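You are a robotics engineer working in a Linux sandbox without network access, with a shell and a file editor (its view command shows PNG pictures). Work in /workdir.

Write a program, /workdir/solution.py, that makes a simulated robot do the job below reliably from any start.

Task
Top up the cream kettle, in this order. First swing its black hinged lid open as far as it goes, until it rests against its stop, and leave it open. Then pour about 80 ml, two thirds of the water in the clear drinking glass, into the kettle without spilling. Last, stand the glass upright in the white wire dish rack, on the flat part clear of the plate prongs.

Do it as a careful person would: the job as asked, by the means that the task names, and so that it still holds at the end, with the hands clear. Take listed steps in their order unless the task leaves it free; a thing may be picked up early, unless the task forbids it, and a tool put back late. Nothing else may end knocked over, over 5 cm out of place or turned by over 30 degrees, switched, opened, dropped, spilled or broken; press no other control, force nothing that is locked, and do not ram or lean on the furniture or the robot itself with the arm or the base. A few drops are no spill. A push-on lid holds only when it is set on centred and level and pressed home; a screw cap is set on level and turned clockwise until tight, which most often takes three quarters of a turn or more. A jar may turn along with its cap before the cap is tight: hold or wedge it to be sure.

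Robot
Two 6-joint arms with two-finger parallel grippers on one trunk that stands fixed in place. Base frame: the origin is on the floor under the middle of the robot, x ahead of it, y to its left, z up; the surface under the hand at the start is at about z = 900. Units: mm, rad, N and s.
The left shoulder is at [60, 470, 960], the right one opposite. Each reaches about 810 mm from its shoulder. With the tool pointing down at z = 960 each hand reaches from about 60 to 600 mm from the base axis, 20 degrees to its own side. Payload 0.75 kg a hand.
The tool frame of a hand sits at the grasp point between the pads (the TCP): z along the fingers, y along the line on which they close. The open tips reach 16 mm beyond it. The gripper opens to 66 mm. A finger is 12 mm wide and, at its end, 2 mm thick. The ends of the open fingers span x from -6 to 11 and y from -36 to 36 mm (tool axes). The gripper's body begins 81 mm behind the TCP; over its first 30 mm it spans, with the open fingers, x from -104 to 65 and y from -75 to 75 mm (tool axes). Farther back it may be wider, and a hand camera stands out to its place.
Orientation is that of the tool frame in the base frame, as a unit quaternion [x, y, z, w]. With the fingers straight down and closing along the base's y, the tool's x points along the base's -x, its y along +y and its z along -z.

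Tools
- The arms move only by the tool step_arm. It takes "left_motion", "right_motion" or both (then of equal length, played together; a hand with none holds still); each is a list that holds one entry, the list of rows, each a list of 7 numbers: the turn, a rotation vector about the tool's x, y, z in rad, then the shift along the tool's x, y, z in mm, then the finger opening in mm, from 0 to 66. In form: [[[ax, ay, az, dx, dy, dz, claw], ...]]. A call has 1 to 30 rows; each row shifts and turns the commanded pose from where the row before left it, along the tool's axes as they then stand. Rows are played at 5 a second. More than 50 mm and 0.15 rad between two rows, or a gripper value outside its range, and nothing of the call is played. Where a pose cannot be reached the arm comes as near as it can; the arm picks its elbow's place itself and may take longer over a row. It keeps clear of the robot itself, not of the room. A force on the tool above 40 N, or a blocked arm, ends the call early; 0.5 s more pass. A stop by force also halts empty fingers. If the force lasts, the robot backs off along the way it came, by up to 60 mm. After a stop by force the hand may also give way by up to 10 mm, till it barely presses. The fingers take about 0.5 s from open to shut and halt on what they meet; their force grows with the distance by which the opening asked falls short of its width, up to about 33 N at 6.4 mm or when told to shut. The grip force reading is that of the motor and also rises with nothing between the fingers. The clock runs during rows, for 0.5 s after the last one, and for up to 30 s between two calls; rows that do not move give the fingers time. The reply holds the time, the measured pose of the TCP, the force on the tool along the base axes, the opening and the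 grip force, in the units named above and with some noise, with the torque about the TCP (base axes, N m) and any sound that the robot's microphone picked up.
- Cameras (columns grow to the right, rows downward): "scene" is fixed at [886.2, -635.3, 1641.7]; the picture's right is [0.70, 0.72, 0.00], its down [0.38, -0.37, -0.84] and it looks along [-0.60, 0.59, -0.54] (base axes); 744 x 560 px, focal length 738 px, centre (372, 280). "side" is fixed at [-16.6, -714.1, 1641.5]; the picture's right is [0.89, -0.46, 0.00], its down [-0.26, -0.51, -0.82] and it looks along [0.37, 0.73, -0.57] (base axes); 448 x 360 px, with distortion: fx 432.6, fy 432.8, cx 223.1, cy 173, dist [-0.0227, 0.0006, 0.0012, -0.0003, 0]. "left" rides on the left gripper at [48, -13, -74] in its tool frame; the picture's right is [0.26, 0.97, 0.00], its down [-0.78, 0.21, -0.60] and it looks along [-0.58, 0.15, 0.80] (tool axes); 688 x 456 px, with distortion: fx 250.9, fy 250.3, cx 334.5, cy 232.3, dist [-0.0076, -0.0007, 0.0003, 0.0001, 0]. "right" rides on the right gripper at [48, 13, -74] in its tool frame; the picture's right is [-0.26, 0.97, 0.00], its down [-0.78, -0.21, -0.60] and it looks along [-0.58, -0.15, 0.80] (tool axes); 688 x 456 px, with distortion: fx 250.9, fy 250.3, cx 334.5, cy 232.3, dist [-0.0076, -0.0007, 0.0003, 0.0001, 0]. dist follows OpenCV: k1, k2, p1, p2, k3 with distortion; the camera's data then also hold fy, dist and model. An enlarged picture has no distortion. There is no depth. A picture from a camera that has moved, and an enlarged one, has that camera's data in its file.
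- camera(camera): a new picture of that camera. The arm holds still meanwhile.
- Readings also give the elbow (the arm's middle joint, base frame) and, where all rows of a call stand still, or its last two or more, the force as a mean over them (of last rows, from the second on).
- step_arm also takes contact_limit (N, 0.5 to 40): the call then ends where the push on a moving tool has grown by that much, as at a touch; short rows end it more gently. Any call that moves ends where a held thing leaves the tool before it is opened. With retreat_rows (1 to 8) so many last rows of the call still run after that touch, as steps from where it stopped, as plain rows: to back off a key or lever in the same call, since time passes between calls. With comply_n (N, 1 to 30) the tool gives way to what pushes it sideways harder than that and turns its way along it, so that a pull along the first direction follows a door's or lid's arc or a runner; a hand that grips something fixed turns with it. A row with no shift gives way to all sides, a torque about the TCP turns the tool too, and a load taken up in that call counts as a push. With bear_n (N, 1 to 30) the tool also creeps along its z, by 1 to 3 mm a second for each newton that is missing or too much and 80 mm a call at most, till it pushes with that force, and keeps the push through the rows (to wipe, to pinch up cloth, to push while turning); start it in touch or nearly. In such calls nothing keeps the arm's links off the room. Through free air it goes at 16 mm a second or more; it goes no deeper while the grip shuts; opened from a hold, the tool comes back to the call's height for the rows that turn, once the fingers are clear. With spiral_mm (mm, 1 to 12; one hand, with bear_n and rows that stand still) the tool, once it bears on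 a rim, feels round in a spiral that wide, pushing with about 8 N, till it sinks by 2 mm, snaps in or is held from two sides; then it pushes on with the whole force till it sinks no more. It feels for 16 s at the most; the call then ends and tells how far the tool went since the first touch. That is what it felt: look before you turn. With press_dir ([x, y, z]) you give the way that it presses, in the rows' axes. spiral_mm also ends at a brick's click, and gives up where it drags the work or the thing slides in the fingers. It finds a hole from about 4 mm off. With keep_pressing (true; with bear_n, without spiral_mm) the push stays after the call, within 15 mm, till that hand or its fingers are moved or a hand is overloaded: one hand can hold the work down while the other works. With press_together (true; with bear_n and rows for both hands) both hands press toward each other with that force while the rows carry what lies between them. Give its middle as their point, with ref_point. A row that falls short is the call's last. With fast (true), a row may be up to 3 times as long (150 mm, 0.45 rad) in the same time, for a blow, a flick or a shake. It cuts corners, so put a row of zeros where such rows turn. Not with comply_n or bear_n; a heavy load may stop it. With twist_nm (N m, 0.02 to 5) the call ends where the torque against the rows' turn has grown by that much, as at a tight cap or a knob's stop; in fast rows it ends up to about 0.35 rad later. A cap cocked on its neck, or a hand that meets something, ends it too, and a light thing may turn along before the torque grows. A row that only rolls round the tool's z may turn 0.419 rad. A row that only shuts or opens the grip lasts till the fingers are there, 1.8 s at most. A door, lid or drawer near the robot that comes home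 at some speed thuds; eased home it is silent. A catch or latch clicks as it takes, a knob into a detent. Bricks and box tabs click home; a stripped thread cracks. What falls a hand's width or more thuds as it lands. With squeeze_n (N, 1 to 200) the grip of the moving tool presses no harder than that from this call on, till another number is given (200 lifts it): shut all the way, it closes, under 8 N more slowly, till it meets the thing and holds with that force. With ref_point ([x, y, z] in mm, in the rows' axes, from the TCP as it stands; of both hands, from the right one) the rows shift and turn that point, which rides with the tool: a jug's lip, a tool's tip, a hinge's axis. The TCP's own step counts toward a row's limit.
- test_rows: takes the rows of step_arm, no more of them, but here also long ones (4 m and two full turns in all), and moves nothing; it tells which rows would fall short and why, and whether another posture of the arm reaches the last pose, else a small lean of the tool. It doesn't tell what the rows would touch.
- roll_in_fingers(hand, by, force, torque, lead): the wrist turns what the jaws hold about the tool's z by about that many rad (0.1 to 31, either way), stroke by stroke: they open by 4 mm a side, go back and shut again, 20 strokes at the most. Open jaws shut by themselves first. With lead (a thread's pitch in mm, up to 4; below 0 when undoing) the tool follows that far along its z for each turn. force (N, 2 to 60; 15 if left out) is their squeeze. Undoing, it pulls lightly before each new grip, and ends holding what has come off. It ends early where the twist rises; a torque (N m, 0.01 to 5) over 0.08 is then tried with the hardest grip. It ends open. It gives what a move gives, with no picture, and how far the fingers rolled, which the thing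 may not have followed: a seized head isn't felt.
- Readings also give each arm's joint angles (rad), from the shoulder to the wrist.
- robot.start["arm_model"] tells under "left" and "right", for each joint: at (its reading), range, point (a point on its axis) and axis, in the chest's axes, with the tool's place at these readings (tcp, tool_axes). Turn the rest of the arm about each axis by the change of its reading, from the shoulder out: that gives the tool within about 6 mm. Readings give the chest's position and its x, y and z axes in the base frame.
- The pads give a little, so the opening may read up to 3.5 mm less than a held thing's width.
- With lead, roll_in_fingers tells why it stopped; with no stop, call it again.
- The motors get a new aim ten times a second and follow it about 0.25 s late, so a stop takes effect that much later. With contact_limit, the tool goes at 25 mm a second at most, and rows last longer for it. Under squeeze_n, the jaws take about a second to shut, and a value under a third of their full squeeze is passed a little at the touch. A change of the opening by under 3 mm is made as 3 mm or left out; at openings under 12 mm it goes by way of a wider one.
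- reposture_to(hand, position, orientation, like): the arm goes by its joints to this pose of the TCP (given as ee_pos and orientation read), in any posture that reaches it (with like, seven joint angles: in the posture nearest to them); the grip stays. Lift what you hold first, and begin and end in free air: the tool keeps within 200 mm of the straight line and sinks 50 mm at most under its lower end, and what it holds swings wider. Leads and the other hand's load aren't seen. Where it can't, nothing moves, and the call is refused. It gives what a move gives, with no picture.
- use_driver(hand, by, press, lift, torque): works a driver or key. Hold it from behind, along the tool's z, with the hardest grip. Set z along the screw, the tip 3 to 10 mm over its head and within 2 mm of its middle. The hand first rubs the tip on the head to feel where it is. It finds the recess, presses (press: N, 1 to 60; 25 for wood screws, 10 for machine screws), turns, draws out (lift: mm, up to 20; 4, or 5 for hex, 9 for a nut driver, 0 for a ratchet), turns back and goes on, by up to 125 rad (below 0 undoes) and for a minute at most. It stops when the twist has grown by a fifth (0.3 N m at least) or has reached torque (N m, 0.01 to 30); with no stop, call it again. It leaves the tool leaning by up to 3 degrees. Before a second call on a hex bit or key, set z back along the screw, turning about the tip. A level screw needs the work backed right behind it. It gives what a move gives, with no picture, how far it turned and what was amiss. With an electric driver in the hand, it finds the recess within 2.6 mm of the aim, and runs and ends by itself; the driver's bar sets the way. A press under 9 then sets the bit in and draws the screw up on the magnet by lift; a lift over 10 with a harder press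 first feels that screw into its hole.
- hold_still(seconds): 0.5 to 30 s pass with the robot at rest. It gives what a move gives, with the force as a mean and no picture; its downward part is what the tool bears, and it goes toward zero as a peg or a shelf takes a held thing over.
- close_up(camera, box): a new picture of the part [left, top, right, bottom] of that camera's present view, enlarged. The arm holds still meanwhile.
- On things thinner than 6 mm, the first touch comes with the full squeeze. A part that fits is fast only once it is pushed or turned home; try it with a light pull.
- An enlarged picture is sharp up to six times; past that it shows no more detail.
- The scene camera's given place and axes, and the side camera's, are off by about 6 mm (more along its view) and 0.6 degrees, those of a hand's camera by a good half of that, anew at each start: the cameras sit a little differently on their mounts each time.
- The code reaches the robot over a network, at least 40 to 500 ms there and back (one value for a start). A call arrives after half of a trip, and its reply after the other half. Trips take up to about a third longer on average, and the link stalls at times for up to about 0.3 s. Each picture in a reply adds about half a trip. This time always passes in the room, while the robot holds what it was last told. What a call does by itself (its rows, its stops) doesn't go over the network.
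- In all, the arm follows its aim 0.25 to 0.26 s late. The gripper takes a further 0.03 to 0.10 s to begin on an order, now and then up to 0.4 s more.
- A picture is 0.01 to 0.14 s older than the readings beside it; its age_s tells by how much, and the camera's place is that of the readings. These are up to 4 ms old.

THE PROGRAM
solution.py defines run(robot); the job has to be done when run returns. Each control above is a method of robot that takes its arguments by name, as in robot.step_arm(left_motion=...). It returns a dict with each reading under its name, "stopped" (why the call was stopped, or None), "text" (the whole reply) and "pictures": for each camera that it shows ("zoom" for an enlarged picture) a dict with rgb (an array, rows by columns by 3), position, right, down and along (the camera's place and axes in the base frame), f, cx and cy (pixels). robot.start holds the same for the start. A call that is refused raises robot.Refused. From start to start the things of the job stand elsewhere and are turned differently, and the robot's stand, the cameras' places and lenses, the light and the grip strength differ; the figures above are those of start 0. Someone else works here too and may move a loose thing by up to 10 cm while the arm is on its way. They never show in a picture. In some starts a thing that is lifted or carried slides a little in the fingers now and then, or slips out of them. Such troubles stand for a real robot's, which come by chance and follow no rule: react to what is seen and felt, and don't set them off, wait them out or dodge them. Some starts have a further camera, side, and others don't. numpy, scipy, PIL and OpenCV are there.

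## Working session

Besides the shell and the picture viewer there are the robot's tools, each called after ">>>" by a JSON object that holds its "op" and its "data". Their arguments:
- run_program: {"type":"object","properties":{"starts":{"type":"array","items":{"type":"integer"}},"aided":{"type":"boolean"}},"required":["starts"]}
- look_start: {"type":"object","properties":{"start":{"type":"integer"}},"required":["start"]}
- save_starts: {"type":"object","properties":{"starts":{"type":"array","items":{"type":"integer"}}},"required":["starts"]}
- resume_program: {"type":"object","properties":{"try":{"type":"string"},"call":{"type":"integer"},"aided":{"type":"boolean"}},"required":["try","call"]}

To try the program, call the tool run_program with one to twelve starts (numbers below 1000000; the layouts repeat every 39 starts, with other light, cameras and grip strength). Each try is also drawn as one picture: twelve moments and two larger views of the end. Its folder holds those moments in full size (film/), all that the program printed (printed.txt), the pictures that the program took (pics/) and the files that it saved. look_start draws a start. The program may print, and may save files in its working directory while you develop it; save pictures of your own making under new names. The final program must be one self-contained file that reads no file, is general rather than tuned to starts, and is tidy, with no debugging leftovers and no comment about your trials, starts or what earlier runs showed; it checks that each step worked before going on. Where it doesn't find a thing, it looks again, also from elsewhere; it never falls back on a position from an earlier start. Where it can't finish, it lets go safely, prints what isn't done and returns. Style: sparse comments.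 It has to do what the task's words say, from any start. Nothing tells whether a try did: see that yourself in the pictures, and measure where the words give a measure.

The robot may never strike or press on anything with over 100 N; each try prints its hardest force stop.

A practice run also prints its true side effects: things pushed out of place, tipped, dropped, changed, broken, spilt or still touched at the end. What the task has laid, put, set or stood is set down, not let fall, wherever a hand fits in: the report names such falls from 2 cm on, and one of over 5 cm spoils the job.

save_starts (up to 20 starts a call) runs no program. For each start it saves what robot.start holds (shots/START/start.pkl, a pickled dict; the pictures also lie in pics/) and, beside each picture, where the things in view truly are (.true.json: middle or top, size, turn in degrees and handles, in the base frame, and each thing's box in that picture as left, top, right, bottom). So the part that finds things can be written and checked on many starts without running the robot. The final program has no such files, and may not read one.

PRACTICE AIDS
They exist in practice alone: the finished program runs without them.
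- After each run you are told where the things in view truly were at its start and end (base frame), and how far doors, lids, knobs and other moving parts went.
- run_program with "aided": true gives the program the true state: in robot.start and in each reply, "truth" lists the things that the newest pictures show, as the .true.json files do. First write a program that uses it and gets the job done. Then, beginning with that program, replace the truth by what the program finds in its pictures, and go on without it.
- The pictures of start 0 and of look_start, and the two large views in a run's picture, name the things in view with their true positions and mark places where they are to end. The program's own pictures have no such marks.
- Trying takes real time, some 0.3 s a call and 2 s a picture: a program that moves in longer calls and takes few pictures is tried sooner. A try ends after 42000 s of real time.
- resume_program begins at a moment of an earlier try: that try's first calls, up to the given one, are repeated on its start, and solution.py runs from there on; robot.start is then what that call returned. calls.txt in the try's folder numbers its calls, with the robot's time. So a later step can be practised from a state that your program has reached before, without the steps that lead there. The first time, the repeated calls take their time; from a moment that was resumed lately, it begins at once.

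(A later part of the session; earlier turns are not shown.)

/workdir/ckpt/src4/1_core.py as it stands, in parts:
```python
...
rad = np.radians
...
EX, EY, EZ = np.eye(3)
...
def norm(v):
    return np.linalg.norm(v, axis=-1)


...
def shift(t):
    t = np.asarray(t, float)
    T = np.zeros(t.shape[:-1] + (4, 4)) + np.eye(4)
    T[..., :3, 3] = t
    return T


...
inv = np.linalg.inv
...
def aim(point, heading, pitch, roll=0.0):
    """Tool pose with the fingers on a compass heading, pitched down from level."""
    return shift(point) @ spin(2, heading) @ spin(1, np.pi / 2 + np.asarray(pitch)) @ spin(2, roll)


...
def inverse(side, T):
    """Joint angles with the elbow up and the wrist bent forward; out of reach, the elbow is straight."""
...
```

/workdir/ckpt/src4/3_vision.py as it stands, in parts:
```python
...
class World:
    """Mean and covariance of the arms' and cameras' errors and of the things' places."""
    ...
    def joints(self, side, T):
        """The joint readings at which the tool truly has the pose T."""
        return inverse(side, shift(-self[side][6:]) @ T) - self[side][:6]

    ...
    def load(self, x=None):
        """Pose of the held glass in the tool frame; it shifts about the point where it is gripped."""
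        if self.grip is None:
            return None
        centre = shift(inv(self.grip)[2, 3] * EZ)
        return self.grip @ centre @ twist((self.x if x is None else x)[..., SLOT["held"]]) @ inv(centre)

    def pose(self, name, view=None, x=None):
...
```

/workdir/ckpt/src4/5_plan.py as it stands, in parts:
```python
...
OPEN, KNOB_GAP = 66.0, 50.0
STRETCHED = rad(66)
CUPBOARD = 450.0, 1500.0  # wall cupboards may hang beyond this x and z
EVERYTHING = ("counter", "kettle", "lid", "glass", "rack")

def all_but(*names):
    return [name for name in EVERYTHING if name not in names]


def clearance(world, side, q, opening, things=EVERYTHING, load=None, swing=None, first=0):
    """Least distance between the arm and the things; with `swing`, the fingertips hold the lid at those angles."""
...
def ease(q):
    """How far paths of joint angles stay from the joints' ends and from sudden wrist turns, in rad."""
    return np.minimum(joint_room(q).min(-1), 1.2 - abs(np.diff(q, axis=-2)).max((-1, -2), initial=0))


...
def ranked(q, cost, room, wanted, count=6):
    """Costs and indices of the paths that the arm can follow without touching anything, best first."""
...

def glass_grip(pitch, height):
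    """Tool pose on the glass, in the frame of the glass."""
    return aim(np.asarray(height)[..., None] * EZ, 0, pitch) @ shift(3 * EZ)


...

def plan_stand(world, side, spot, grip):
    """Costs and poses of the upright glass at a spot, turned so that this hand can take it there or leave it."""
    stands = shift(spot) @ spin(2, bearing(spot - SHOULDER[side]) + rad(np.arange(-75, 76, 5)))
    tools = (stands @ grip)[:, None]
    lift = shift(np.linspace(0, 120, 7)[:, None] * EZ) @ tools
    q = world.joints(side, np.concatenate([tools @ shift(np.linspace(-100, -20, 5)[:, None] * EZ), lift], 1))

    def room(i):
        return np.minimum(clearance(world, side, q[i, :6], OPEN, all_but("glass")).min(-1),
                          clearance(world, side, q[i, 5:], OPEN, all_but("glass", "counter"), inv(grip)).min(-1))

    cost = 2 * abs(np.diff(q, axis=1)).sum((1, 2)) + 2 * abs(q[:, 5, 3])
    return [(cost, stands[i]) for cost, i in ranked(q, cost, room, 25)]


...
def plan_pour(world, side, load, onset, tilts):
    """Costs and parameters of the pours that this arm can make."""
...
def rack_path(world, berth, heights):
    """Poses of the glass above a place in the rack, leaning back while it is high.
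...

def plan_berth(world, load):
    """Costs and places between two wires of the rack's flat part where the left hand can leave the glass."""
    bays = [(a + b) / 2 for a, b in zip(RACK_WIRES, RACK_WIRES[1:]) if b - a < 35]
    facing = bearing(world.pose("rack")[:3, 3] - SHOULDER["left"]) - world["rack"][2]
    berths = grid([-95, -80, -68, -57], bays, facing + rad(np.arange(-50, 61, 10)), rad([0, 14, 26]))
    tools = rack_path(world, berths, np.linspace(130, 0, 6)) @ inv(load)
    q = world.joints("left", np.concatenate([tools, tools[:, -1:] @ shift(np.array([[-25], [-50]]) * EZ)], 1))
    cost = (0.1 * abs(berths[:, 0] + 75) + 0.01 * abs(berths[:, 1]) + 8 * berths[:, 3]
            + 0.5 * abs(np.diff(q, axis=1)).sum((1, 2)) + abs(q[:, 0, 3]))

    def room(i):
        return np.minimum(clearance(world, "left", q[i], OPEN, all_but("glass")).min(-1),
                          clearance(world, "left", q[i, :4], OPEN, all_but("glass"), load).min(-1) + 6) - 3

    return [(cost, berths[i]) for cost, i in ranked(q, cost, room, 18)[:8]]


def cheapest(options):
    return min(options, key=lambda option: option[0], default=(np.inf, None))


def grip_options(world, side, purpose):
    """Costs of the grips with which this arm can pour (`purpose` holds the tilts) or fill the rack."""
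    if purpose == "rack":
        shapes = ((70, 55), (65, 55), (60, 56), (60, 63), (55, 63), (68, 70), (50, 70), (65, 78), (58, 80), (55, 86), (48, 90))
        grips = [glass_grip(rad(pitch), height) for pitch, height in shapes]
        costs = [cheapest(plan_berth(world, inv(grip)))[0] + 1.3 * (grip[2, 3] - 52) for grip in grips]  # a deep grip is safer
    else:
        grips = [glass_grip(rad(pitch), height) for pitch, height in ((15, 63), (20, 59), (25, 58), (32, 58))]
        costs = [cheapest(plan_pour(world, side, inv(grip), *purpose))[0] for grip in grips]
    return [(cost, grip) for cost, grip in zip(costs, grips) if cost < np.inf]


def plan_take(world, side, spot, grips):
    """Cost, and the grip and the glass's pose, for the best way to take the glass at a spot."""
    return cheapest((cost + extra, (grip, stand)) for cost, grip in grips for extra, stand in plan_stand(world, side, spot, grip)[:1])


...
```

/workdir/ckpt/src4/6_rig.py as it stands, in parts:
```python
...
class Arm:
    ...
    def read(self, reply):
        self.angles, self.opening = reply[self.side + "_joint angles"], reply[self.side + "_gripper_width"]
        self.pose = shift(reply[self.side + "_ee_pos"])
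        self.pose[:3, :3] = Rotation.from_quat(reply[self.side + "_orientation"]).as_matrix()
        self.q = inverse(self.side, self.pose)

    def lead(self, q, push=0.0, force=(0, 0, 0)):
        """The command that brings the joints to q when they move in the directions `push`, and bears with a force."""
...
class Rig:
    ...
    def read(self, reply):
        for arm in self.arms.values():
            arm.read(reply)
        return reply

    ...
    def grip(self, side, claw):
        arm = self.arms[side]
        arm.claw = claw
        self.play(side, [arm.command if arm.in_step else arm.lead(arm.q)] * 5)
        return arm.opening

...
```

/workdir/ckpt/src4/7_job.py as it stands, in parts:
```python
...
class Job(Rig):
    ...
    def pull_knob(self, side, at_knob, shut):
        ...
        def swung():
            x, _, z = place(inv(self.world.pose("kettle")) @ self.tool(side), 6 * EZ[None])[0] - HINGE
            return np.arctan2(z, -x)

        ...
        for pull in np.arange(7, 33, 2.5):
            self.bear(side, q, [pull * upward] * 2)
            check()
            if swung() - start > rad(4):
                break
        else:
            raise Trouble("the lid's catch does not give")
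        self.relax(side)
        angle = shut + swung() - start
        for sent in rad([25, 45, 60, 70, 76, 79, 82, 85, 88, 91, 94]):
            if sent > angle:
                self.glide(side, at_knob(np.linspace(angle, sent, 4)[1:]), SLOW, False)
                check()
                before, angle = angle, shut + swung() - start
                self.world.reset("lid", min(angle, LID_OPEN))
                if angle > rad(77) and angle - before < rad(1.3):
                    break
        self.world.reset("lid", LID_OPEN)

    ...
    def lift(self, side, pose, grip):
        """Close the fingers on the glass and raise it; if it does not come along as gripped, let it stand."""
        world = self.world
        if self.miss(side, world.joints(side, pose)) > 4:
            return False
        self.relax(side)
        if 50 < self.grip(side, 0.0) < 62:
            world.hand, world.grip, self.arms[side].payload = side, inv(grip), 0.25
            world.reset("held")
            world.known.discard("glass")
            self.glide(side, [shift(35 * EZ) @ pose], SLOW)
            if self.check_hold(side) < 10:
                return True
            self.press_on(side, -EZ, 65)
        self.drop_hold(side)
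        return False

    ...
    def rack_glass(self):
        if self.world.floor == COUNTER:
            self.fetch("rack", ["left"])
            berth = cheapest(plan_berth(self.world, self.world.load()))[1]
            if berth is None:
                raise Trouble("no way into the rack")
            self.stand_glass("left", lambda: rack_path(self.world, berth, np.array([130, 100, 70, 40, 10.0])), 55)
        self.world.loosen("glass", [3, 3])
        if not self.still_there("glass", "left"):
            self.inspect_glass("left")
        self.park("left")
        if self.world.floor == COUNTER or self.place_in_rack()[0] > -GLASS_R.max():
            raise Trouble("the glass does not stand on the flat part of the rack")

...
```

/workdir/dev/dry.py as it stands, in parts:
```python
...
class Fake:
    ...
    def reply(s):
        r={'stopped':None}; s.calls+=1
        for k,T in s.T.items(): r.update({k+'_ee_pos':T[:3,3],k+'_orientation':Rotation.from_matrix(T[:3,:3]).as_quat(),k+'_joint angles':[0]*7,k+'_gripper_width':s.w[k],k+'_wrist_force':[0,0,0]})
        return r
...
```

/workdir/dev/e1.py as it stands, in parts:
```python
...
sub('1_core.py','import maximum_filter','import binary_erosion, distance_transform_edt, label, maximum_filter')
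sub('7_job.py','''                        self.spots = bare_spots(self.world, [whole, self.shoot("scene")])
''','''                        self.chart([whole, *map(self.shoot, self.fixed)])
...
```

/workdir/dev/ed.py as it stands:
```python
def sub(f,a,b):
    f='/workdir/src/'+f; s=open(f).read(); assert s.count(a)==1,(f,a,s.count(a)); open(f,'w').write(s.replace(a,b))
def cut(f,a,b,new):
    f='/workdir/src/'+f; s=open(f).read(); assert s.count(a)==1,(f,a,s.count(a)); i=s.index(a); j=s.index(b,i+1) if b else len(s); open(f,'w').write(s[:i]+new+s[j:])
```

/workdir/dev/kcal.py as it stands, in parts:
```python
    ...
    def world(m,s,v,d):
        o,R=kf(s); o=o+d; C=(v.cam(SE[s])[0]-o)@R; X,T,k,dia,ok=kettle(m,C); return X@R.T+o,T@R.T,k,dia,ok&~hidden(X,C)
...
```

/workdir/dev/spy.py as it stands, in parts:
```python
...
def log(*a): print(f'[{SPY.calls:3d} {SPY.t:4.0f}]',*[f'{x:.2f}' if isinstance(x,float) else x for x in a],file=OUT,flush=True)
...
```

```bash
cd /workdir/dev && python - <<'E'
from ed import *
sub('6_rig.py','''        self.q = inverse(self.side, self.pose)

    def lead''','''        self.q, self.force = inverse(self.side, self.pose), np.array(reply[self.side + "_wrist_force"])

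    def lead''')
sub('7_job.py','''        angle = shut + swung() - start
        for sent in''','''        angle, drags = shut + swung() - start, []
        for sent in''')
sub('7_job.py','''                if angle > rad(77) and angle - before < rad(1.3):
                    break
''','''                drags.append(-arm.force @ self.world.pose("kettle")[:3, 0])
                if sent > rad(77) and (angle - before < rad(1.3) or drags[-1] > max(drags[-4:-1], default=np.inf) + 4):
                    break
''')
E
cat ed.py; grep -n "grip_options\|TROUBLE\|lift\|take\|check_hold\|set_down" ../runs/021_start38/log.txt | cut -c1-210 | head -60
```

```text
def sub(f,a,b):
    f='/workdir/src/'+f; s=open(f).read(); assert s.count(a)==1,(f,a,s.count(a)); open(f,'w').write(s.replace(a,b))
def cut(f,a,b,new):
    f='/workdir/src/'+f; s=open(f).read(); assert s.count(a)==1,(f,a,s.count(a)); i=s.index(a); j=s.index(b,i+1) if b else len(s); open(f,'w').write(s[:i]+new+s[j:])
63:[ 74  156] grip_options left -> [30, 35, 58] cpu 0
64:[ 74  156] grip_options right -> [11, 15, 17, 23] cpu 1
77:[ 98  195] check_hold left -> 1.78 cpu 5 K [-1.  1.] 0 lid 81.90 81 H [2.9 2.8 0.6] tilt 1 1.30 [ 0.3 -0.2] [1.1 0.5 1.3]
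78:[ 98  195] lift left -> True cpu 5 K [-1.  1.] 0 lid 81.90 81 H [2.9 2.8 0.6] tilt 1 1.30 [ 0.3 -0.2] [1.1 0.5 1.3]
81:[100  195] take left -> None cpu 9 K [-1.  1.] 0 lid 81.90 81 H [3.4 3.3 0.6] tilt 0 1.20 [ 0.3 -0.1] [1.  0.5 1.4]
84:[104  206] check_hold left -> 2.26 cpu 5 K [-1.  1.] 0 lid 81.90 81 H [1.6 1.6 1.7] tilt 1 2.00 [0.8 0. ] [-2.2  0.4  0.3]
85:[109  222] check_hold left -> 2.67 cpu 5 K [-1.  2.] 0 lid 81.90 81 H [0.4 0.7 0.6] tilt 1 1.20 [0.8 0.9] [-2.5  0.   1. ]
88:[115  231] check_hold left -> 2.51 cpu 5 K [-1.  2.] 0 lid 81.90 81 H [-1.7 -0.2  0.8] tilt 41 41.60 [0.5 0.8] [-2.2  0.3  1.1]
92:[120  247] grip_options left rack -> [85, 65, 76, 65, 62, 77, 58, 65, 64, 79] cpu 3
94:[124  280] check_hold left -> 2.79 cpu 7 K [-1.  2.] 0 lid 81.90 81 H [ 1.2  2.  -0.8] tilt 2 0.90 [0.7 0.9] [-2.8 -0.1 -0.1]
95:[129  299] check_hold left -> 2.77 cpu 5 K [-1.  2.] 0 lid 81.90 81 H [1.1 0.5 1.3] tilt 1 0.40 [0.8 0.5] [-2.7 -0.3 -0.2]
97:[134  307] check_hold left -> 2.78 cpu 5 K [-1.  2.] 0 lid 81.90 81 H [ 1.1 -0.5  0.6] tilt 1 0.40 [0.5 0.5] [-2.7 -0.4 -0.4]
101:[141  324] set_down left -> None cpu 69 K [-1.  2.] 0 lid 81.90 81 G [0.6 0.4] [390.0, 263.0, 956.0] 0
109:[148  333] grip_options left rack -> [55, 85, 64, 75, 65, 62, 77, 58, 65, 64, 79] cpu 3
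119:[167  357] check_hold left -> 2.74 cpu 5 K [-1.  1.] 0 lid 81.90 81 H [ 2.3  0.9 -1.7] tilt 0 0.40 [-0.3  0.5] [ 1.8  0.5 -2. ]
120:[167  357] lift left -> True cpu 5 K [-1.  1.] 0 lid 81.90 81 H [ 2.3  0.9 -1.7] tilt 0 0.40 [-0.3  0.5] [ 1.8  0.5 -2. ]
123:[169  357] take left -> None cpu 8 K [-1.  1.] 0 lid 81.90 81 H [ 2.3  0.9 -3.7] tilt 0 0.40 [-0.3  0.5] [ 1.8  0.5 -2. ]
125:[169  357] rack_glass TROUBLE no way into the rack
128:[174  367] check_hold left -> 2.85 cpu 5 K [-1.  1.] 0 lid 81.90 81 H [ 2.6  0.4 -1.6] tilt 0 0.70 [-0.6 -0. ] [ 2.   0.6 -1.9]
129:[178  374] check_hold left -> 1.34 cpu 5 K [-1.  1.] 0 lid 81.90 81 H [1.9 0.1 1. ] tilt 1 0.80 [-0.6 -0. ] [ 1.3  0.3 -0. ]
131:[183  382] check_hold left -> 1.75 cpu 5 K [-1.  1.] 0 lid 81.90 81 H [0.6 0.2 1.9] tilt 0 0.40 [-0.6 -0. ] [0.4 0.2 1.7]
136:[194  403] set_down left -> None cpu 16 K [-1.  1.] 0 lid 81.90 81 G [1.1 0.6] [392.0, 262.0, 956.0] 0
138:[195  406] grip_options left rack -> [55, 83, 63, 74, 65, 61, 76, 57, 65, 64, 79] cpu 3
149:[218  434] check_hold left -> 3.34 cpu 5 K [-1.  1.] 0 lid 81.90 81 H [ 2.7 -0.1 -1.9] tilt 0 0.40 [-0.   0.7] [ 1.6  0.3 -2.9]
150:[218  434] lift left -> True cpu 5 K [-1.  1.] 0 lid 81.90 81 H [ 2.7 -0.1 -1.9] tilt 0 0.40 [-0.   0.7] [ 1.6  0.3 -2.9]
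153:[220  434] take left -> None cpu 8 K [-1.  1.] 0 lid 81.90 81 H [ 2.7  0.9 -2.9] tilt 0 0.40 [-0.1  0.7] [ 1.6  0.3 -2.9]
155:[220  434] rack_glass TROUBLE no way into the rack
158:[225  443] check_hold left -> 0.95 cpu 5 K [-1.  1.] 0 lid 81.90 81 H [2.5 0.7 1.2] tilt 0 0.40 [-0.2  0.4] [ 0.6  0.3 -0.7]
159:[229  450] check_hold left -> 0.41 cpu 5 K [-1.  1.] 0 lid 81.90 81 H [2.1 0.6 1.4] tilt 1 0.50 [-0.1  0.4] [0.3 0.2 0.2]
161:[234  457] check_hold left -> 2.76 cpu 4 K [-1.  1.] 0 lid 81.90 81 H [ 2.6  0.  -0. ] tilt 0 0.30 [0.  0.5] [ 1.1  0.5 -2.5]
165:[243  475] set_down left -> None cpu 15 K [-1.  1.] 0 lid 81.90 81 G [ 2.8 -0. ] [392.0, 261.0, 956.0] 0
167:[244  478] grip_options left rack -> [55, 82, 63, 73, 65, 61, 76, 57, 65, 64, 79] cpu 3
178:[267  507] check_hold left -> 2.26 cpu 4 K [-1.  1.] 0 lid 81.90 81 H [2.1 0.2 0.9] tilt 1 0.60 [-0.3  0.1] [1.9 0.2 1.1]
179:[267  507] lift left -> True cpu 4 K [-1.  1.] 0 lid 81.90 81 H [2.1 0.2 0.9] tilt 1 0.60 [-0.3  0.1] [1.9 0.2 1.1]
182:[269  507] take left -> None cpu 7 K [-1.  1.] 0 lid 81.90 81 H [ 2.1  1.2 -2.1] tilt 1 0.60 [-0.3  0.1] [1.9 0.2 1.1]
184:[269  507] rack_glass TROUBLE no way into the rack
187:[274  515] check_hold left -> 2.25 cpu 4 K [-1.  1.] 0 lid 81.90 81 H [ 2.7 -0.   1.3] tilt 0 0.60 [-0.3 -0.1] [2.  0.3 1.1]
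188:[278  522] check_hold left -> 2.16 cpu 5 K [-1.  1.] 0 lid 81.90 81 H [2.  0.4 1.3] tilt 0 0.40 [-0.4 -0.1] [1.9 0.3 1.1]
190:[283  529] check_hold left -> 2.09 cpu 5 K [-1.  1.] 0 lid 81.90 81 H [ 2.1 -0.2  1.6] tilt 1 0.50 [-0.3 -0. ] [1.9 0.3 0.9]
195:[294  549] set_down left -> None cpu 14 K [-1.  1.] 0 lid 81.90 81 G [ 2.7 -0.5] [393.0, 261.0, 956.0] 0
197:[295  553] grip_options left rack -> [55, 81, 62, 73, 64, 61, 75, 57, 64, 64, 79] cpu 3
207:[315  578] check_hold left -> 1.86 cpu 5 K [-1.  1.] 0 lid 81.90 81 H [ 2.9 -0.  -0.6] tilt 0 0.50 [-0.6 -0.5] [ 1.6  0.5 -0.9]
208:[315  578] lift left -> True cpu 5 K [-1.  1.] 0 lid 81.90 81 H [ 2.9 -0.  -0.6] tilt 0 0.50 [-0.6 -0.5] [ 1.6  0.5 -0.9]
211:[317  578] take left -> None cpu 8 K [-1.  1.] 0 lid 81.90 81 H [ 2.9  1.  -2.6] tilt 1 0.50 [-0.6 -0.5] [ 1.6  0.5 -0.9]
213:[317  578] rack_glass TROUBLE no way into the rack
216:[322  587] check_hold left -> 1.40 cpu 5 K [-1.  1.] 0 lid 81.90 81 H [2.4 0.2 0.4] tilt 1 0.90 [-0.5 -0.4] [1.2 0.3 0.6]
217:[326  593] check_hold left -> 1.43 cpu 5 K [-1.  1.] 0 lid 81.90 81 H [ 2.4 -0.3  1.3] tilt 1 0.30 [-0.4 -0.4] [1.1 0.1 0.9]
219:[331  601] check_hold left -> 2.40 cpu 5 K [-1.  1.] 0 lid 81.90 81 H [1.6 0.1 2.4] tilt 0 0.30 [-0.5 -0.5] [0.3 0.1 2.4]
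223:[339  618] set_down left -> None cpu 15 K [-1.  1.] 0 lid 81.90 81 G [1.9 0.5] [396.0, 259.0, 956.0] 0
225:[340  622] grip_options left rack -> [55, 81, 62, 73, 64, 61, 75, 57, 64, 64, 79] cpu 3
235:[362  649] check_hold left -> 1.64 cpu 5 K [-1.  1.] 0 lid 81.90 81 H [2.8 0.1 1.2] tilt 0 0.60 [-0.3  0. ] [0.9 0.1 1.4]
236:[362  649] lift left -> True cpu 5 K [-1.  1.] 0 lid 81.90 81 H [2.8 0.1 1.2] tilt 0 0.60 [-0.3  0. ] [0.9 0.1 1.4]
239:[364  649] take left -> None cpu 8 K [-1.  1.] 0 lid 81.90 81 H [ 1.8  0.1 -0.8] tilt 1 0.60 [-0.3  0. ] [0.9 0.1 1.4]
241:[364  649] rack_glass TROUBLE no way into the rack
244:[369  658] check_hold left -> 1.76 cpu 5 K [-1.  1.] 0 lid 81.90 81 H [2.9 0.3 0.9] tilt 1 1.00 [-0.2  0.2] [ 1.1 -0.   1.3]
245:[373  665] check_hold left -> 1.65 cpu 5 K [-1.  1.] 0 lid 81.90 81 H [3.  0.1 1.2] tilt 0 0.00 [-0.2  0.1] [ 1.1 -0.   1.2]
247:[378  673] check_hold left -> 1.40 cpu 5 K [-1.  1.] 0 lid 81.90 81 H [ 2.3 -0.2  1.2] tilt 0 0.10 [-0.1 -0. ] [ 1. -0.  1.]
251:[387  692] set_down left -> None cpu 16 K [-1.  1.] 0 lid 81.90 81 G [ 2.5 -0.3] [397.0, 259.0, 956.0] 0
253:[388  695] grip_options left rack -> [55, 81, 62, 72, 64, 61, 75, 57, 64, 64, 79] cpu 3
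263:[408  720] check_hold left -> 0.98 cpu 5 K [-0.  1.] 0 lid 81.90 81 H [ 3.6 -0.5 -1.1] tilt 0 0.60 [-0.   0.1] [0.7 0.2 0.6]
```

```bash
cd /workdir/dev && cat t14.py | head -40; cat > t16.py <<'E'
import sys,pickle,numpy as np,glob
np.set_printoptions(precision=1,suppress=True,linewidth=220)
exec(''.join(open(f).read() for f in sorted(glob.glob('/workdir/src/*.py'))))
for r in sys.argv[1:]:
    LOG,V=pickle.load(open(f'/workdir/runs/{r}/log.pkl','rb'))
    w=World(); w.__dict__.update([v for v in V if v[1]=='inspect_glass'][-1][5])
    print(r,w['rack'])
    for pitch,height in ((70, 55), (65, 55), (60, 56), (60, 63), (55, 63), (68, 70), (50, 70), (65, 78), (58, 80), (55, 86), (48, 90)):
        g=glass_grip(rad(pitch),height); c,b=cheapest(plan_berth(w,inv(g)))
        if b is None: print(pitch,height,'-'); continue
        tools=rack_path(w,b,np.linspace(130,0,6))@g
        q=w.joints('left',np.concatenate([tools,tools[-1:]@shift(np.array([[-25],[-50]])*EZ)]))
        print(pitch,height,round(c),b[:2],np.degrees(b[2:]),'ease',np.degrees(ease(q)).round(),'elbow',np.degrees(q[:,2].min()).round(),'gap',clearance(w,'left',q,OPEN,all_but('glass')),clearance(w,'left',q[:4],OPEN,all_but('glass'),inv(g)))
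E
python t16.py 021_start38 020_start20 020_start17 021_start28
```

```text
from S import *
shapes=[(15,63),(25,58),(32,58),(20,48),(26,40),(32,34),(38,29),(45,29),(52,33)]
print('   ',*[f'{str(s):>13s}' for s in shapes])
m=pouring_tilts(120,40)
for s in map(int,sys.argv[1:]):
    w=tworld(s); w.reset('lid',LID_OPEN); c=w.pose('glass')[:3,3]; o=[]
    for p,h in shapes:
        g=glass_grip(rad(p),h); f=lambda x:'.' if x==np.inf else f'{x:.0f}'
        l=cheapest(plan_pour(w,'left',inv(g),*m))[0]; r=cheapest(plan_pour(w,'right',inv(g),*m))[0]
        o.append(f"{f(l)}+{f(plan_take(w,'left',c,[(0,g)])[0])}/{f(r)}")
    print(f'{s:3d}',*[f'{x:>13s}' for x in o],flush=True)
021_start38 [729.7 257.3  -0. ]
70 55 55 [-95. 130.] [ 2.7 14. ] ease 23.0 elbow 49.0 gap [67.6 50.9 34.4 24.9 13.   3.   5.3 14.7] [26.2 17.6 25.2 24.2]
65 55 81 [-57. 130.] [22.7 26. ] ease 4.0 elbow 29.0 gap [74.2 57.3 39.5 31.2 20.6  6.8 14.4 25.1] [55.7 49.7 34.  27.2]
60 56 60 [-57. 130.] [32.7 26. ] ease 8.0 elbow 34.0 gap [64.9 54.1 42.9 33.7 20.7 10.8  9.8 16.7] [56.6 51.5 33.1 26.8]
60 63 62 [-57. 130.] [32.7 26. ] ease 5.0 elbow 31.0 gap [71.5 60.7 47.  35.4 24.9 12.2 14.1 22.2] [56.6 51.5 33.1 26.8]
55 63 53 [-57. 100.] [-47.3  26. ] ease 15.0 elbow 41.0 gap [62.5 52.2 41.7 32.  16.9  7.3  6.4 15.8] [59.  52.2 31.7 25.2]
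68 70 41 [-80. 130.] [ 2.7 26. ] ease 17.0 elbow 43.0 gap [78.1 61.6 42.7 30.8 19.6  9.  19.  29.6] [33.1 32.3 34.9 30.8]
50 70 55 [-57.  70.] [-57.3  26. ] ease 10.0 elbow 36.0 gap [60.2 51.4 43.4 35.2 19.4 10.2  9.4 17.4] [60.2 51.2 31.6 25.7]
65 78 27 [-80. 100.] [-7.3 26. ] ease 19.0 elbow 45.0 gap [83.9 68.2 58.8 47.6 32.6 13.1 22.7 34. ] [33.3 32.6 35.1 37.1]
58 80 31 [-80. 100.] [-7.3 14. ] ease 31.0 elbow 57.0 gap [94.6 77.7 63.6 46.7 29.1  6.9 16.5 27.5] [35.8 32.7 39.5 38.8]
55 86 23 [-80. 100.] [-7.3 14. ] ease 34.0 elbow 60.0 gap [100.1  82.7  67.5  49.9  31.2   9.   18.1  29.4] [35.8 32.7 39.5 38.8]
48 90 32 [-80.  40.] [-7.3 14. ] ease 28.0 elbow 64.0 gap [100.6  86.7  67.8  48.6  27.1   5.9  13.9  25.1] [35.8 32.7 39.5 38.8]
020_start20 [727.7 260.    0. ]
70 55 50 [-95. 130.] [ 2.4 14. ] ease 28.0 elbow 53.0 gap [67.7 50.9 34.4 24.8 12.8  3.3  5.5 14.9] [26.2 17.6 25.1 24.2]
65 55 60 [-57. 130.] [22.4 26. ] ease 12.0 elbow 38.0 gap [74.2 57.2 39.4 31.  20.5  6.6 14.3 25.2] [55.7 49.6 34.  27.3]
60 56 43 [-57. 130.] [32.4 26. ] ease 15.0 elbow 41.0 gap [65.  54.1 43.  33.8 20.5 10.8  9.8 16.7] [56.6 51.5 33.2 26.8]
60 63 42 [-57. 130.] [32.4 26. ] ease 13.0 elbow 39.0 gap [71.6 60.7 46.9 35.3 25.  11.9 14.2 22.2] [56.6 51.5 33.2 26.8]
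55 63 45 [-57. 100.] [-47.6  26. ] ease 21.0 elbow 47.0 gap [62.5 52.2 41.8 32.2 17.1  7.7  6.6 15.9] [59.  52.2 31.6 25.2]
68 70 34 [-80. 130.] [ 2.4 26. ] ease 22.0 elbow 48.0 gap [78.2 61.6 42.7 30.8 19.5  9.  18.9 29.5] [33.1 32.3 34.9 30.8]
50 70 41 [-57.  70.] [-57.6  26. ] ease 17.0 elbow 43.0 gap [60.2 51.5 43.6 35.3 19.4 10.3  9.6 17.4] [60.2 51.2 31.6 25.7]
65 78 21 [-80. 100.] [-7.6 14. ] ease 22.0 elbow 48.0 gap [91.7 74.9 64.6 49.8 32.4 13.1 22.5 33.8] [35.8 32.7 39.5 38.8]
58 80 30 [-80. 100.] [-7.6 14. ] ease 34.0 elbow 60.0 gap [94.5 77.7 63.5 46.6 28.9  6.9 16.3 27.4] [35.8 32.7 39.5 38.8]
55 86 22 [-80. 100.] [-7.6 14. ] ease 33.0 elbow 64.0 gap [100.1  82.6  67.4  49.8  31.    9.   17.9  29.3] [35.8 32.7 39.5 38.8]
48 90 32 [-80.  40.] [-7.6 14. ] ease 25.0 elbow 67.0 gap [101.7  86.7  67.8  48.5  27.1   5.9  13.8  25.1] [35.8 32.7 39.5 38.8]
020_start17 [781.6 304.1  -0. ]
70 55 -
65 55 -
60 56 -
60 63 -
55 63 -
68 70 -
50 70 -
65 78 86 [-95. 130.] [-2.6 26. ] ease 1.0 elbow 27.0 gap [81.8 62.8 47.6 33.  21.3  7.4 16.1 27.6] [22.7 17.3 21.9 22.4]
58 80 60 [-80. 130.] [-2.6 26. ] ease 11.0 elbow 37.0 gap [87.4 69.5 49.6 34.  21.1  6.7 18.1 29.1] [33.1 32.3 34.9 34. ]
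55 86 41 [-80. 130.] [-2.6 26. ] ease 15.0 elbow 43.0 gap [92.5 74.9 54.5 37.1 23.9  8.7 20.  30.7] [33.1 32.3 34.9 36.9]
48 90 38 [-80. 130.] [-2.6 14. ] ease 27.0 elbow 54.0 gap [99.8 81.4 59.1 39.9 24.8  5.6 15.5 26.1] [35.6 32.5 39.3 38.6]
021_start28 [778.4 206.6   0. ]
70 55 -
65 55 -
60 56 -
60 63 -
55 63 -
68 70 -
50 70 -
65 78 -
58 80 65 [-95. 130.] [-0.2 26. ] ease 16.0 elbow 42.0 gap [84.8 66.2 49.9 34.  21.7  3.4 11.6 23.6] [22.6 17.3 21.8 22.4]
55 86 49 [-95. 130.] [-0.2 14. ] ease 19.0 elbow 45.0 gap [95.4 77.3 55.3 37.1 24.6  5.5 14.3 25.2] [26.2 17.6 25.1 24.2]
48 90 41 [-80. 130.] [-10.2  14. ] ease 26.0 elbow 52.0 gap [96.9 80.7 59.  40.7 23.1  5.3 13.1 24.7] [36.  32.9 39.7 39. ]
```

```bash
cd /workdir/dev && python - <<'E'
from ed import *
sub('5_plan.py','def plan_berth(world, load):','def plan_berth(world, load, margin):')
sub('5_plan.py','''load).min(-1) + 6) - 3

    return [(cost, berths[i]) for cost, i in ranked(q, cost, room, 18)[:8]]''','''load).min(-1) + 6) - margin

    return [(cost, berths[i]) for cost, i in ranked(q, cost, room, 21 - margin)[:8]]''')
sub('5_plan.py','plan_berth(world, inv(grip)))','plan_berth(world, inv(grip), 3.5))')
sub('7_job.py','plan_berth(self.world, self.world.load()))','plan_berth(self.world, self.world.load(), -1))')
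E
sed -i 's/^shapes=.*/shapes=[(15,63),(20,59),(25,58),(21,50),(26,44),(30,42),(35,40)]/' t14.py; (python t14.py $(seq 0 19) > /tmp/a.txt & python t14.py $(seq 20 38) > /tmp/b.txt; wait); cat /tmp/a.txt; tail -n +2 /tmp/b.txt
```

```text
         (15, 63)      (20, 59)      (25, 58)      (21, 50)      (26, 44)      (30, 42)      (35, 40)
  0       9+10/11        9+7/15       10+6/18       9+14/15       7+11/19        7+7/19        7+6/41
  1       9+11/26        9+8/32       10+7/53      10+15/21      10+12/34        10+8/.        10+7/.
  2       9+10/11        8+7/15        9+6/18       8+14/14       7+11/20        7+7/21        7+6/46
  3      23+10/11       36+6/15       63+5/18      39+14/15      72+10/19        .+6/19        .+5/43
  4       .+10/10        .+7/10        .+5/10       .+14/11       .+11/12        .+7/13        .+6/19
  5       11+10/.        13+7/.        16+6/.       14+14/.       16+11/.        19+7/.        32+6/.
  6       41+11/9        51+7/8         .+6/8       31+14/8       45+11/7        83+7/7         .+6/8
  7      16+10/11       23+7/15       33+6/18      24+14/15      34+11/19        .+7/19        .+6/50
  8      19+10/15       27+7/22       43+6/24      22+14/21      30+11/33       48+7/69        84+6/.
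  9       10+10/.        11+7/.        11+6/.       14+14/.       14+11/.        16+7/.        25+6/.
 10       35+10/9       46+10/8       73+10/8       39+14/8       58+11/7        .+10/7        .+10/8
 11       9+10/14        8+7/20        8+6/21       8+14/20       7+11/32         7+7/.         8+6/.
 12      10+12/11      10+10/15       10+9/18       9+16/15       7+13/22       7+10/23        7+9/50
 13      22+10/11       30+6/15       49+5/18      41+14/15       .+10/19        .+6/19        .+5/43
 14      43+10/10       67+7/10        .+6/10      44+14/10      44+11/10       73+7/10       96+6/13
 15       9+10/14        8+7/18        8+6/19       8+14/18       7+11/23        7+7/51         8+6/.
 16      13+10/11       16+6/15       22+5/18      16+13/14      21+10/19       28+6/19       46+5/43
 17      10+10/13       10+6/18        9+5/18      10+14/18       8+10/29        9+6/34       12+5/66
 18       31+10/8        48+7/8         .+6/8       27+14/8       33+11/7        54+7/7        85+6/8
 19       40+10/9        67+6/8         .+5/8       62+14/8        .+10/7         .+6/7         .+5/7
 20      11+10/12       11+6/17        9+5/18      10+14/17       9+10/25       10+6/27       13+5/57
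 21      10+11/10       10+7/10       10+6/10       9+14/10      10+11/10       11+7/10       15+6/17
 22      10+10/11       10+7/15       10+5/17       9+14/14       7+11/19        7+6/19        8+6/43
 23        .+10/9         .+7/8         .+6/8        .+14/8        .+11/7         .+7/8         .+6/9
 24      13+10/85        14+7/.        14+6/.     14+14/106       17+11/.        17+7/.        36+6/.
 25      11+10/10       15+7/10       18+6/10       15+14/9       22+11/7        24+7/7        58+6/8
 26       9+10/11        8+7/15        8+6/18       8+14/15       7+11/22        7+7/24        8+6/56
 27      11+12/14       15+9/19       18+8/22      14+15/19      19+13/31        20+9/.        50+8/.
 28       19+10/9        27+6/8        41+5/8       27+14/8       38+10/7         .+6/7         .+5/8
 29       9+10/11        9+7/15        9+5/18       9+14/14       7+11/19        7+7/19        7+6/44
 30       8+11/12        8+8/14        8+7/18       8+15/16       7+12/18        7+8/19        8+7/41
 31        .+10/9        .+7/10        .+6/10        .+14/9        .+11/8         .+7/9        .+6/11
 32      14+10/10       11+7/10       12+6/10      13+14/10      14+11/10       16+7/10       22+6/16
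 33      14+11/11       18+7/16       22+6/18      18+14/16      29+11/23       39+7/25       69+6/59
 34       52+10/8        66+7/8         .+6/8       41+14/8       60+11/7         .+7/8         .+6/9
 35       37+10/9        49+7/8        86+6/8       42+14/8       43+11/7         .+7/7         .+6/8
 36      12+10/10       13+7/10       13+5/10      13+14/10       13+11/9       13+7/10       19+6/13
 37      11+10/14       11+7/17        9+6/22      10+14/14      10+11/19       11+7/20       13+6/42
 38      30+10/11       33+7/15       53+6/18      32+14/15      48+11/20       92+7/20        .+6/44
```

```bash
cd /workdir/dev && python - <<'E'
from ed import *
cut('5_plan.py','def glass_grip(pitch, height):','def plan_stand','''def glass_grips(shapes, weight):
    """Costs and tool poses, in the frame of the glass, for pitches and heights; a deep grip is safer."""
    return [(weight * (height - 42), aim(height * EZ, 0, rad(pitch)) @ shift(3 * EZ)) for pitch, height in shapes]


CARRY_GRIPS = glass_grips([(25, 58), (30, 42), (38, 44), (52, 52), (65, 55)], 0.6)
POUR_GRIPS = glass_grips([(15, 63), (20, 59), (21, 50), (26, 44), (30, 42), (35, 41)], 0.6)
RACK_GRIPS = glass_grips([(70, 55), (65, 55), (60, 56), (60, 63), (55, 63), (68, 70), (50, 70), (65, 78), (58, 80),
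                          (55, 86), (48, 90)], 1.3)


''')
cut('5_plan.py','    if purpose == "rack":\n        shapes','def plan_take','''    if purpose == "rack":
        options = [(cost + cheapest(plan_berth(world, inv(grip), 3.5))[0], grip) for cost, grip in RACK_GRIPS]
    else:
        options = [(cost + cheapest(plan_pour(world, side, inv(grip), *purpose))[0], grip) for cost, grip in POUR_GRIPS]
    return [option for option in options if option[0] < np.inf]


''')
sub('7_job.py','if 50 < self.grip(side, 0.0) < 62:','if 47 < self.grip(side, 0.0) < 62:')
E
cat dry.py; grep -n "glass_grip\b" ../src/*.py
```

```text
# kinematic dry run of the whole job: dry.py layouts... ; layout+100*k shifts kettle and glass at random
from S import *
GIVE[:]=0; SLACK[:]=0; SLACK_UNDER_LOAD[:]=0
class Fake:
    class Refused(Exception): pass
    def __init__(s,st): s.start=st; s.T={k:ee(st,k) for k in SHOULDER}; s.w={k:66 for k in SHOULDER}; s.rows=0; s.calls=0; s.grab=0
    def reply(s):
        r={'stopped':None}; s.calls+=1
        for k,T in s.T.items(): r.update({k+'_ee_pos':T[:3,3],k+'_orientation':Rotation.from_matrix(T[:3,:3]).as_quat(),k+'_joint angles':[0]*7,k+'_gripper_width':s.w[k],k+'_wrist_force':[0,0,0]})
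        return r
    def step_arm(s,**kw):
        for k,(rows,) in kw.items():
            k=k[:-7]
            for r in rows:
                s.T[k]=s.T[k]@twist(r[:6]); s.w[k]=r[6] if r[6] or not s.grab else s.grab; s.rows+=1
                q=inverse(k,s.T[k]); s.phantom(k,q); s.room=min(getattr(s,'room',9),joint_room(q))
        return s.reply()
    def phantom(s,k,q):
        last,push=s.__dict__.setdefault('fr'+k,[q,np.zeros(6)]); push=np.clip(push+(q-last)/rad(.15),-1,1); setattr(s,'fr'+k,[q,push])
        W=links(k,q+np.vstack([np.zeros(6),1e-4*np.eye(6)]))[1]; J=((W[1:4]-W[0])/.1).T
        F=norm(np.linalg.solve(J@J.T+.035**2*np.eye(3),J@(push[:3]*[.6,3.2,2.3])))
        import traceback
        n=[f.name for f in traceback.extract_stack()]; tag=[x for x in n if x in('swing_lid','pour','take','set_down','rack_glass','look_from','find')]; tag=(tag[-1][:4] if tag else '?')+'T'*('travel' in n)
        P=s.__dict__.setdefault('ph',{}); P[tag]=max(P.get(tag,(0,0)),(round(F),round(np.degrees(q[2]))))
    def reposture_to(s,**kw): return s.reply()
class Dry(Job):
    def shoot(s,*a): return 1
    def view(s,*a): return 1
    def observe(s,v,names=THINGS): return list(names)
    def find(s,*names):
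        for side,q in SEARCH_POSTURES[:1]: s.travel(side,np.array(q))
        for k in names: s.world.reset(k,s.true[k])
        s.world.reset('lid',0.0)
        for side in s.arms:
            s.park(OTHER[side])
            for roll in (.5,-.5): s.looks+=s.look_from(side,'kettle',roll) is not None
    def read_lid(s,v): s.world.reset('lid',LID_OPEN)
    def swing_lid(s): s.robot.grab=22; Job.swing_lid(s); s.robot.grab=56
    def pull_knob(s,side,at,shut): s.glide(side,at(np.linspace(0,LID_OPEN,9)),SLOW); s.world.reset('lid',LID_OPEN); s.note.append('lid:'+side[0])
    def press_on(s,side,d,l): s.glide(side,[shift(10*d)@s.tool(side)],SLOW); return True
    def check_hold(s,side): return 0
    def water(s): s.inspect_glass('left'); return 40 if s.poured else 120
    def pour(s,side,*a):
        c,p=cheapest(plan_pour(s.world,side,s.world.load(),*a)); Job.pour(s,side,*a); s.poured=True; s.note.append(f'pour:{side[0]} c{c:.0f} d{np.degrees(wrap(p[1]-p[0])):.0f} e{p[2]:.0f}')
    def stand_glass(s,side,path,r):
        if r<60: c,b=cheapest(plan_berth(s.world,s.world.load())); s.note.append(f"berth c{c:.0f} {b[:2]} {np.degrees(b[2:]).round()}")
        Job.stand_glass(s,side,path,r)
    def lift(s,side,pose,grip): s.note.append(f'{side[0]}({np.degrees(np.arcsin(-grip[2,2])):.0f},{grip[2,3]:.0f})'); return Job.lift(s,side,pose,grip)
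def bare_spots(w,v):
    c=w.pose('glass')[:3,3]; e=w['rack'][0]-433; p=vec(*grid(np.r_[e+50,np.arange(e+65,w['rack'][0]-215,20)],np.arange(-200,461,20)).T,900)
    return [c,*p[(norm(p-c)<300)&(norm(p[:,:2]-w['kettle'][:2])>140)&(p[:,1]>w['kettle'][1])]]
import S; S.bare_spots=bare_spots; S.bare_votes=lambda w,v:0; S.print=lambda *a:None
for a in map(int,sys.argv[1:]):
    r=Fake(start(a%100)); j=Dry(r); j.true=trueworld(a%100); j.note=[]; j.poured=False; j.looks=0; t0=time.process_time(); g=np.random.default_rng(a)
    while a>=100:
        t=trueworld(a%100); k=g.choice(['kettle','glass']); t[k][:2]+=g.uniform(50,100)*compass(g.uniform(0,7))[:2]
        if 290<t['glass'][0]<t['rack'][0]-205 and 325<t['kettle'][0]<470 and kettle_distance(place(inv(shift([*t['kettle'][:2],0])@spin(2,t['kettle'][2])),np.array([[*t['glass'],z] for z in (20,60,100)]))).min()>45: j.true=t; break
    try:
        for f in (j.survey,j.open_lid,j.top_up,j.rack_glass): f()
        res='ok'
    except Trouble as e: res=f'FAIL {f.__name__}: {e}'; pickle.dump((j.world.__dict__,{k:x.q for k,x in j.arms.items()}),open(f'/tmp/dry{a}.pkl','wb'))
    print(a,res,*j.note,*[f'{k}={v[0]}@{v[1]}' for k,v in r.ph.items() if v[0]>=30],f'looks{j.looks} rows{r.rows} room{r.room:.2f} cpu{time.process_time()-t0:.0f}',flush=True)
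```

```bash
cd /workdir/dev && sed -i 's/plan_berth(s.world,s.world.load()))/plan_berth(s.world,s.world.load(),-1))/' dry.py && (python dry.py $(seq 0 19) > /tmp/a.txt 2>&1 & python dry.py $(seq 20 38) > /tmp/b.txt 2>&1; wait); cat /tmp/a.txt /tmp/b.txt | sed 's/looks.*rows/rows/; s/berth c\([0-9]*\) \[[^]]*\] \[[^]]*\]/b\1/' | cut -c1-170
```

```text
Still running in the background as job /tmp/bash_jobs.1000/4c44a194d294 (pid 10402).
```

```bash
sleep 200; cat /tmp/a.txt /tmp/b.txt | sed 's/looks.*cpu/cpu/; s/berth c\([0-9]*\) \[[^]]*\] \[[^]]*\]/b\1/' | cut -c1-170
```

```text
0 ok lid:r l(35,39) pour:l c7 d-60 e8 l(70,52) b21 rack=37@46 rackT=33@52 cpu68
1 ok lid:r l(35,39) pour:l c10 d-60 e18 l(65,52) b11 cpu61
2 ok lid:r l(35,39) pour:l c7 d-60 e8 l(65,52) b13 rack=30@58 cpu73
3 ok lid:l l(15,62) pour:l c23 d-75 e45 l(65,52) b11 cpu97
4 ok lid:l r(30,40) pour:r c13 d60 e18 l(70,52) b21 swin=34@50 pour=31@56 set_=30@58 rack=37@46 rackT=33@52 cpu29
5 ok lid:r l(30,40) pour:l c19 d-60 e45 l(70,52) b9 rack=31@56 cpu66
6 ok lid:l l(38,42) r(26,43) pour:r c7 d60 e8 l(65,52) b11 cpu42
7 ok lid:l l(15,62) pour:l c16 d-60 e30 l(65,52) b11 pour=30@58 cpu81
8 ok lid:l l(21,49) pour:l c22 d-60 e45 l(65,52) b32 rack=43@38 rackT=36@47 cpu68
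9 ok lid:r l(30,40) pour:l c16 d-60 e30 l(65,52) b13 pour=31@56 rack=30@58 cpu68
10 ok lid:l l(30,40) r(35,39) pour:r c8 d60 e8 l(65,52) b11 cpu55
11 ok lid:r l(35,39) pour:l c8 d-60 e8 l(65,52) b11 cpu66
12 ok lid:r l(35,39) pour:l c7 d-60 e8 l(65,52) b11 cpu74
13 ok lid:l l(15,62) pour:l c22 d-75 e45 l(60,53) b30 swin=30@58 pour=32@54 rack=37@45 rackT=31@56 cpu96
14 ok lid:l l(26,43) pour:l c44 d60 e45 l(65,52) b11 pour=32@54 set_=32@54 cpu80
15 ok lid:r l(35,39) pour:l c8 d60 e8 l(65,52) b11 cpu70
16 ok lid:r l(20,58) pour:l c16 d-75 e18 l(65,52) b13 pour=33@52 set_=30@58 rack=30@58 cpu83
17 ok lid:r l(30,40) pour:l c9 d-60 e8 l(55,84) b31 rack=39@42 rackT=30@58 cpu33
18 ok lid:l l(26,43) pour:l c33 d60 e45 l(65,52) b11 pour=32@54 set_=31@55 cpu87
19 ok lid:l r(35,39) pour:r c7 d-60 e8 l(70,52) b21 swin=31@56 set_=30@58 rack=37@46 rackT=33@52 cpu38
20 ok lid:r l(30,40) pour:l c10 d-60 e8 l(60,53) b40 pour=30@58 rack=44@36 rackT=36@47 cpu66
21 ok lid:r l(30,40) pour:l c11 d60 e18 l(65,52) b11 cpu65
22 ok lid:r l(35,39) pour:l c8 d60 e8 l(65,52) b11 cpu82
23 ok lid:l l(38,42) r(30,40) pour:r c8 d60 e8 l(65,52) b13 rack=30@58 cpu52
24 ok lid:r l(30,40) pour:l c17 d-75 e45 l(65,52) b11 cpu74
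25 ok lid:l l(30,40) pour:l c24 d45 e45 l(65,52) b32 pour=32@54 rack=43@38 rackT=36@47 cpu63
26 ok lid:r l(35,39) pour:l c8 d-60 e8 l(70,52) b9 rack=31@56 cpu75
27 ok lid:r l(30,40) pour:l c20 d-45 e45 l(65,52) b11 cpu69
28 ok lid:l l(15,62) pour:l c19 d60 e30 l(48,88) b32 pour=32@54 set_=30@58 rack=35@49 cpu32
29 ok lid:r l(35,39) pour:l c7 d-60 e8 l(70,52) b21 rack=37@46 rackT=33@52 cpu71
30 ok lid:r l(35,39) pour:l c8 d60 e8 l(70,52) b9 rack=31@56 cpu72
31 ok lid:l l(38,42) r(26,43) pour:r c8 d60 e8 l(60,53) b40 swin=31@56 rack=44@36 rackT=36@47 cpu45
32 ok lid:r l(30,40) pour:l c16 d75 e18 l(65,52) b13 pour=31@56 rack=30@58 cpu93
33 ok lid:l l(20,58) pour:l c18 d-60 e45 l(70,52) b9 rack=31@56 cpu79
34 ok lid:l l(38,42) r(30,40) pour:r c8 d60 e8 l(65,52) b13 rack=30@58 cpu44
35 ok lid:l l(38,42) r(26,43) pour:r c7 d60 e8 l(65,52) b11 cpu53
36 ok lid:r l(30,40) pour:l c13 d75 e30 l(65,52) b11 cpu93
37 ok lid:r l(30,40) pour:l c11 d-75 e18 l(65,52) b11 cpu89
38 ok lid:r l(20,58) pour:l c33 d-90 e45 l(60,53) b40 pour=40@42 set_=33@52 rack=44@36 rackT=36@47 cpu99
```

```bash
cd /workdir/dev && python - <<'E'
from ed import *
cut('5_plan.py','def plan_take(',None,'''def plan_take(world, side, spot, grips, limit=np.inf):
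    """Cost, and the grip and the glass's pose, for the best way to take the glass at a spot, if it costs under `limit`."""
    best = np.inf, None
    for cost, grip in sorted(grips, key=lambda option: option[0]):
        if cost + LEAST_STAND_COST < min(best[0], limit):
            best = cheapest([best] + [(cost + extra, (grip, stand)) for extra, stand in plan_stand(world, side, spot, grip)])
    return best


def plan_spot(world, spots, users):
    """Cost and place for the glass that suits all `users`, each an arm with its grips; the first spot is preferred."""
    best = np.inf, None
    least = [cheapest(grips)[0] + LEAST_STAND_COST for _, grips in users]
    for spot in sorted(spots, key=lambda spot: norm(spot - spots[0])):
        cost = 0.01 * norm(spot - spots[0]) + 4 * (spot is not spots[0])
        for k, (side, grips) in enumerate(users):
            cost += plan_take(world, side, spot, grips, best[0] - cost - sum(least[k + 1:]))[0] if cost < best[0] else 0
        best = cheapest([best, (cost, spot)])
    return best
''')
sub('5_plan.py','STRETCHED = rad(66)\n','STRETCHED = rad(66)\nLEAST_STAND_COST = 5.0\n')
E
sed -n '/^def plan_spot/,$p' ../src/5_plan.py >/dev/null; (python dry.py 0 3 6 17 > /tmp/a.txt 2>&1 & python dry.py 19 23 32 38 > /tmp/b.txt 2>&1; wait); cat /tmp/a.txt /tmp/b.txt | sed 's/looks.*cpu/cpu/; s/berth c\([0-9]*\) \[[^]]*\] \[[^]]*\]/b\1/' | cut -c1-170
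```

```text
0 ok lid:r l(35,39) pour:l c7 d-60 e8 l(70,52) b21 rack=37@46 rackT=33@52 cpu20
3 ok lid:l l(15,62) pour:l c23 d-75 e45 l(65,52) b11 cpu32
6 ok lid:l l(38,42) r(26,43) pour:r c7 d60 e8 l(65,52) b11 cpu38
17 ok lid:r l(30,40) pour:l c9 d-60 e8 l(55,84) b31 rack=39@42 rackT=30@58 cpu10
19 ok lid:l r(35,39) pour:r c7 d-60 e8 l(70,52) b21 swin=31@56 set_=30@58 rack=37@46 rackT=33@52 cpu20
23 ok lid:l l(38,42) r(30,40) pour:r c8 d60 e8 l(65,52) b13 rack=30@58 cpu41
32 ok lid:r l(30,40) pour:l c16 d75 e18 l(65,52) b13 pour=31@56 rack=30@58 cpu21
38 ok lid:r l(20,58) pour:l c33 d-90 e45 l(60,53) b40 pour=40@42 set_=33@52 rack=44@36 rackT=36@47 cpu26
```

```bash
cd /workdir && cat src/*.py dev/spy.py > solution.py && python -c "import ast;ast.parse(open('solution.py').read())"
```

```text
(no output)
```

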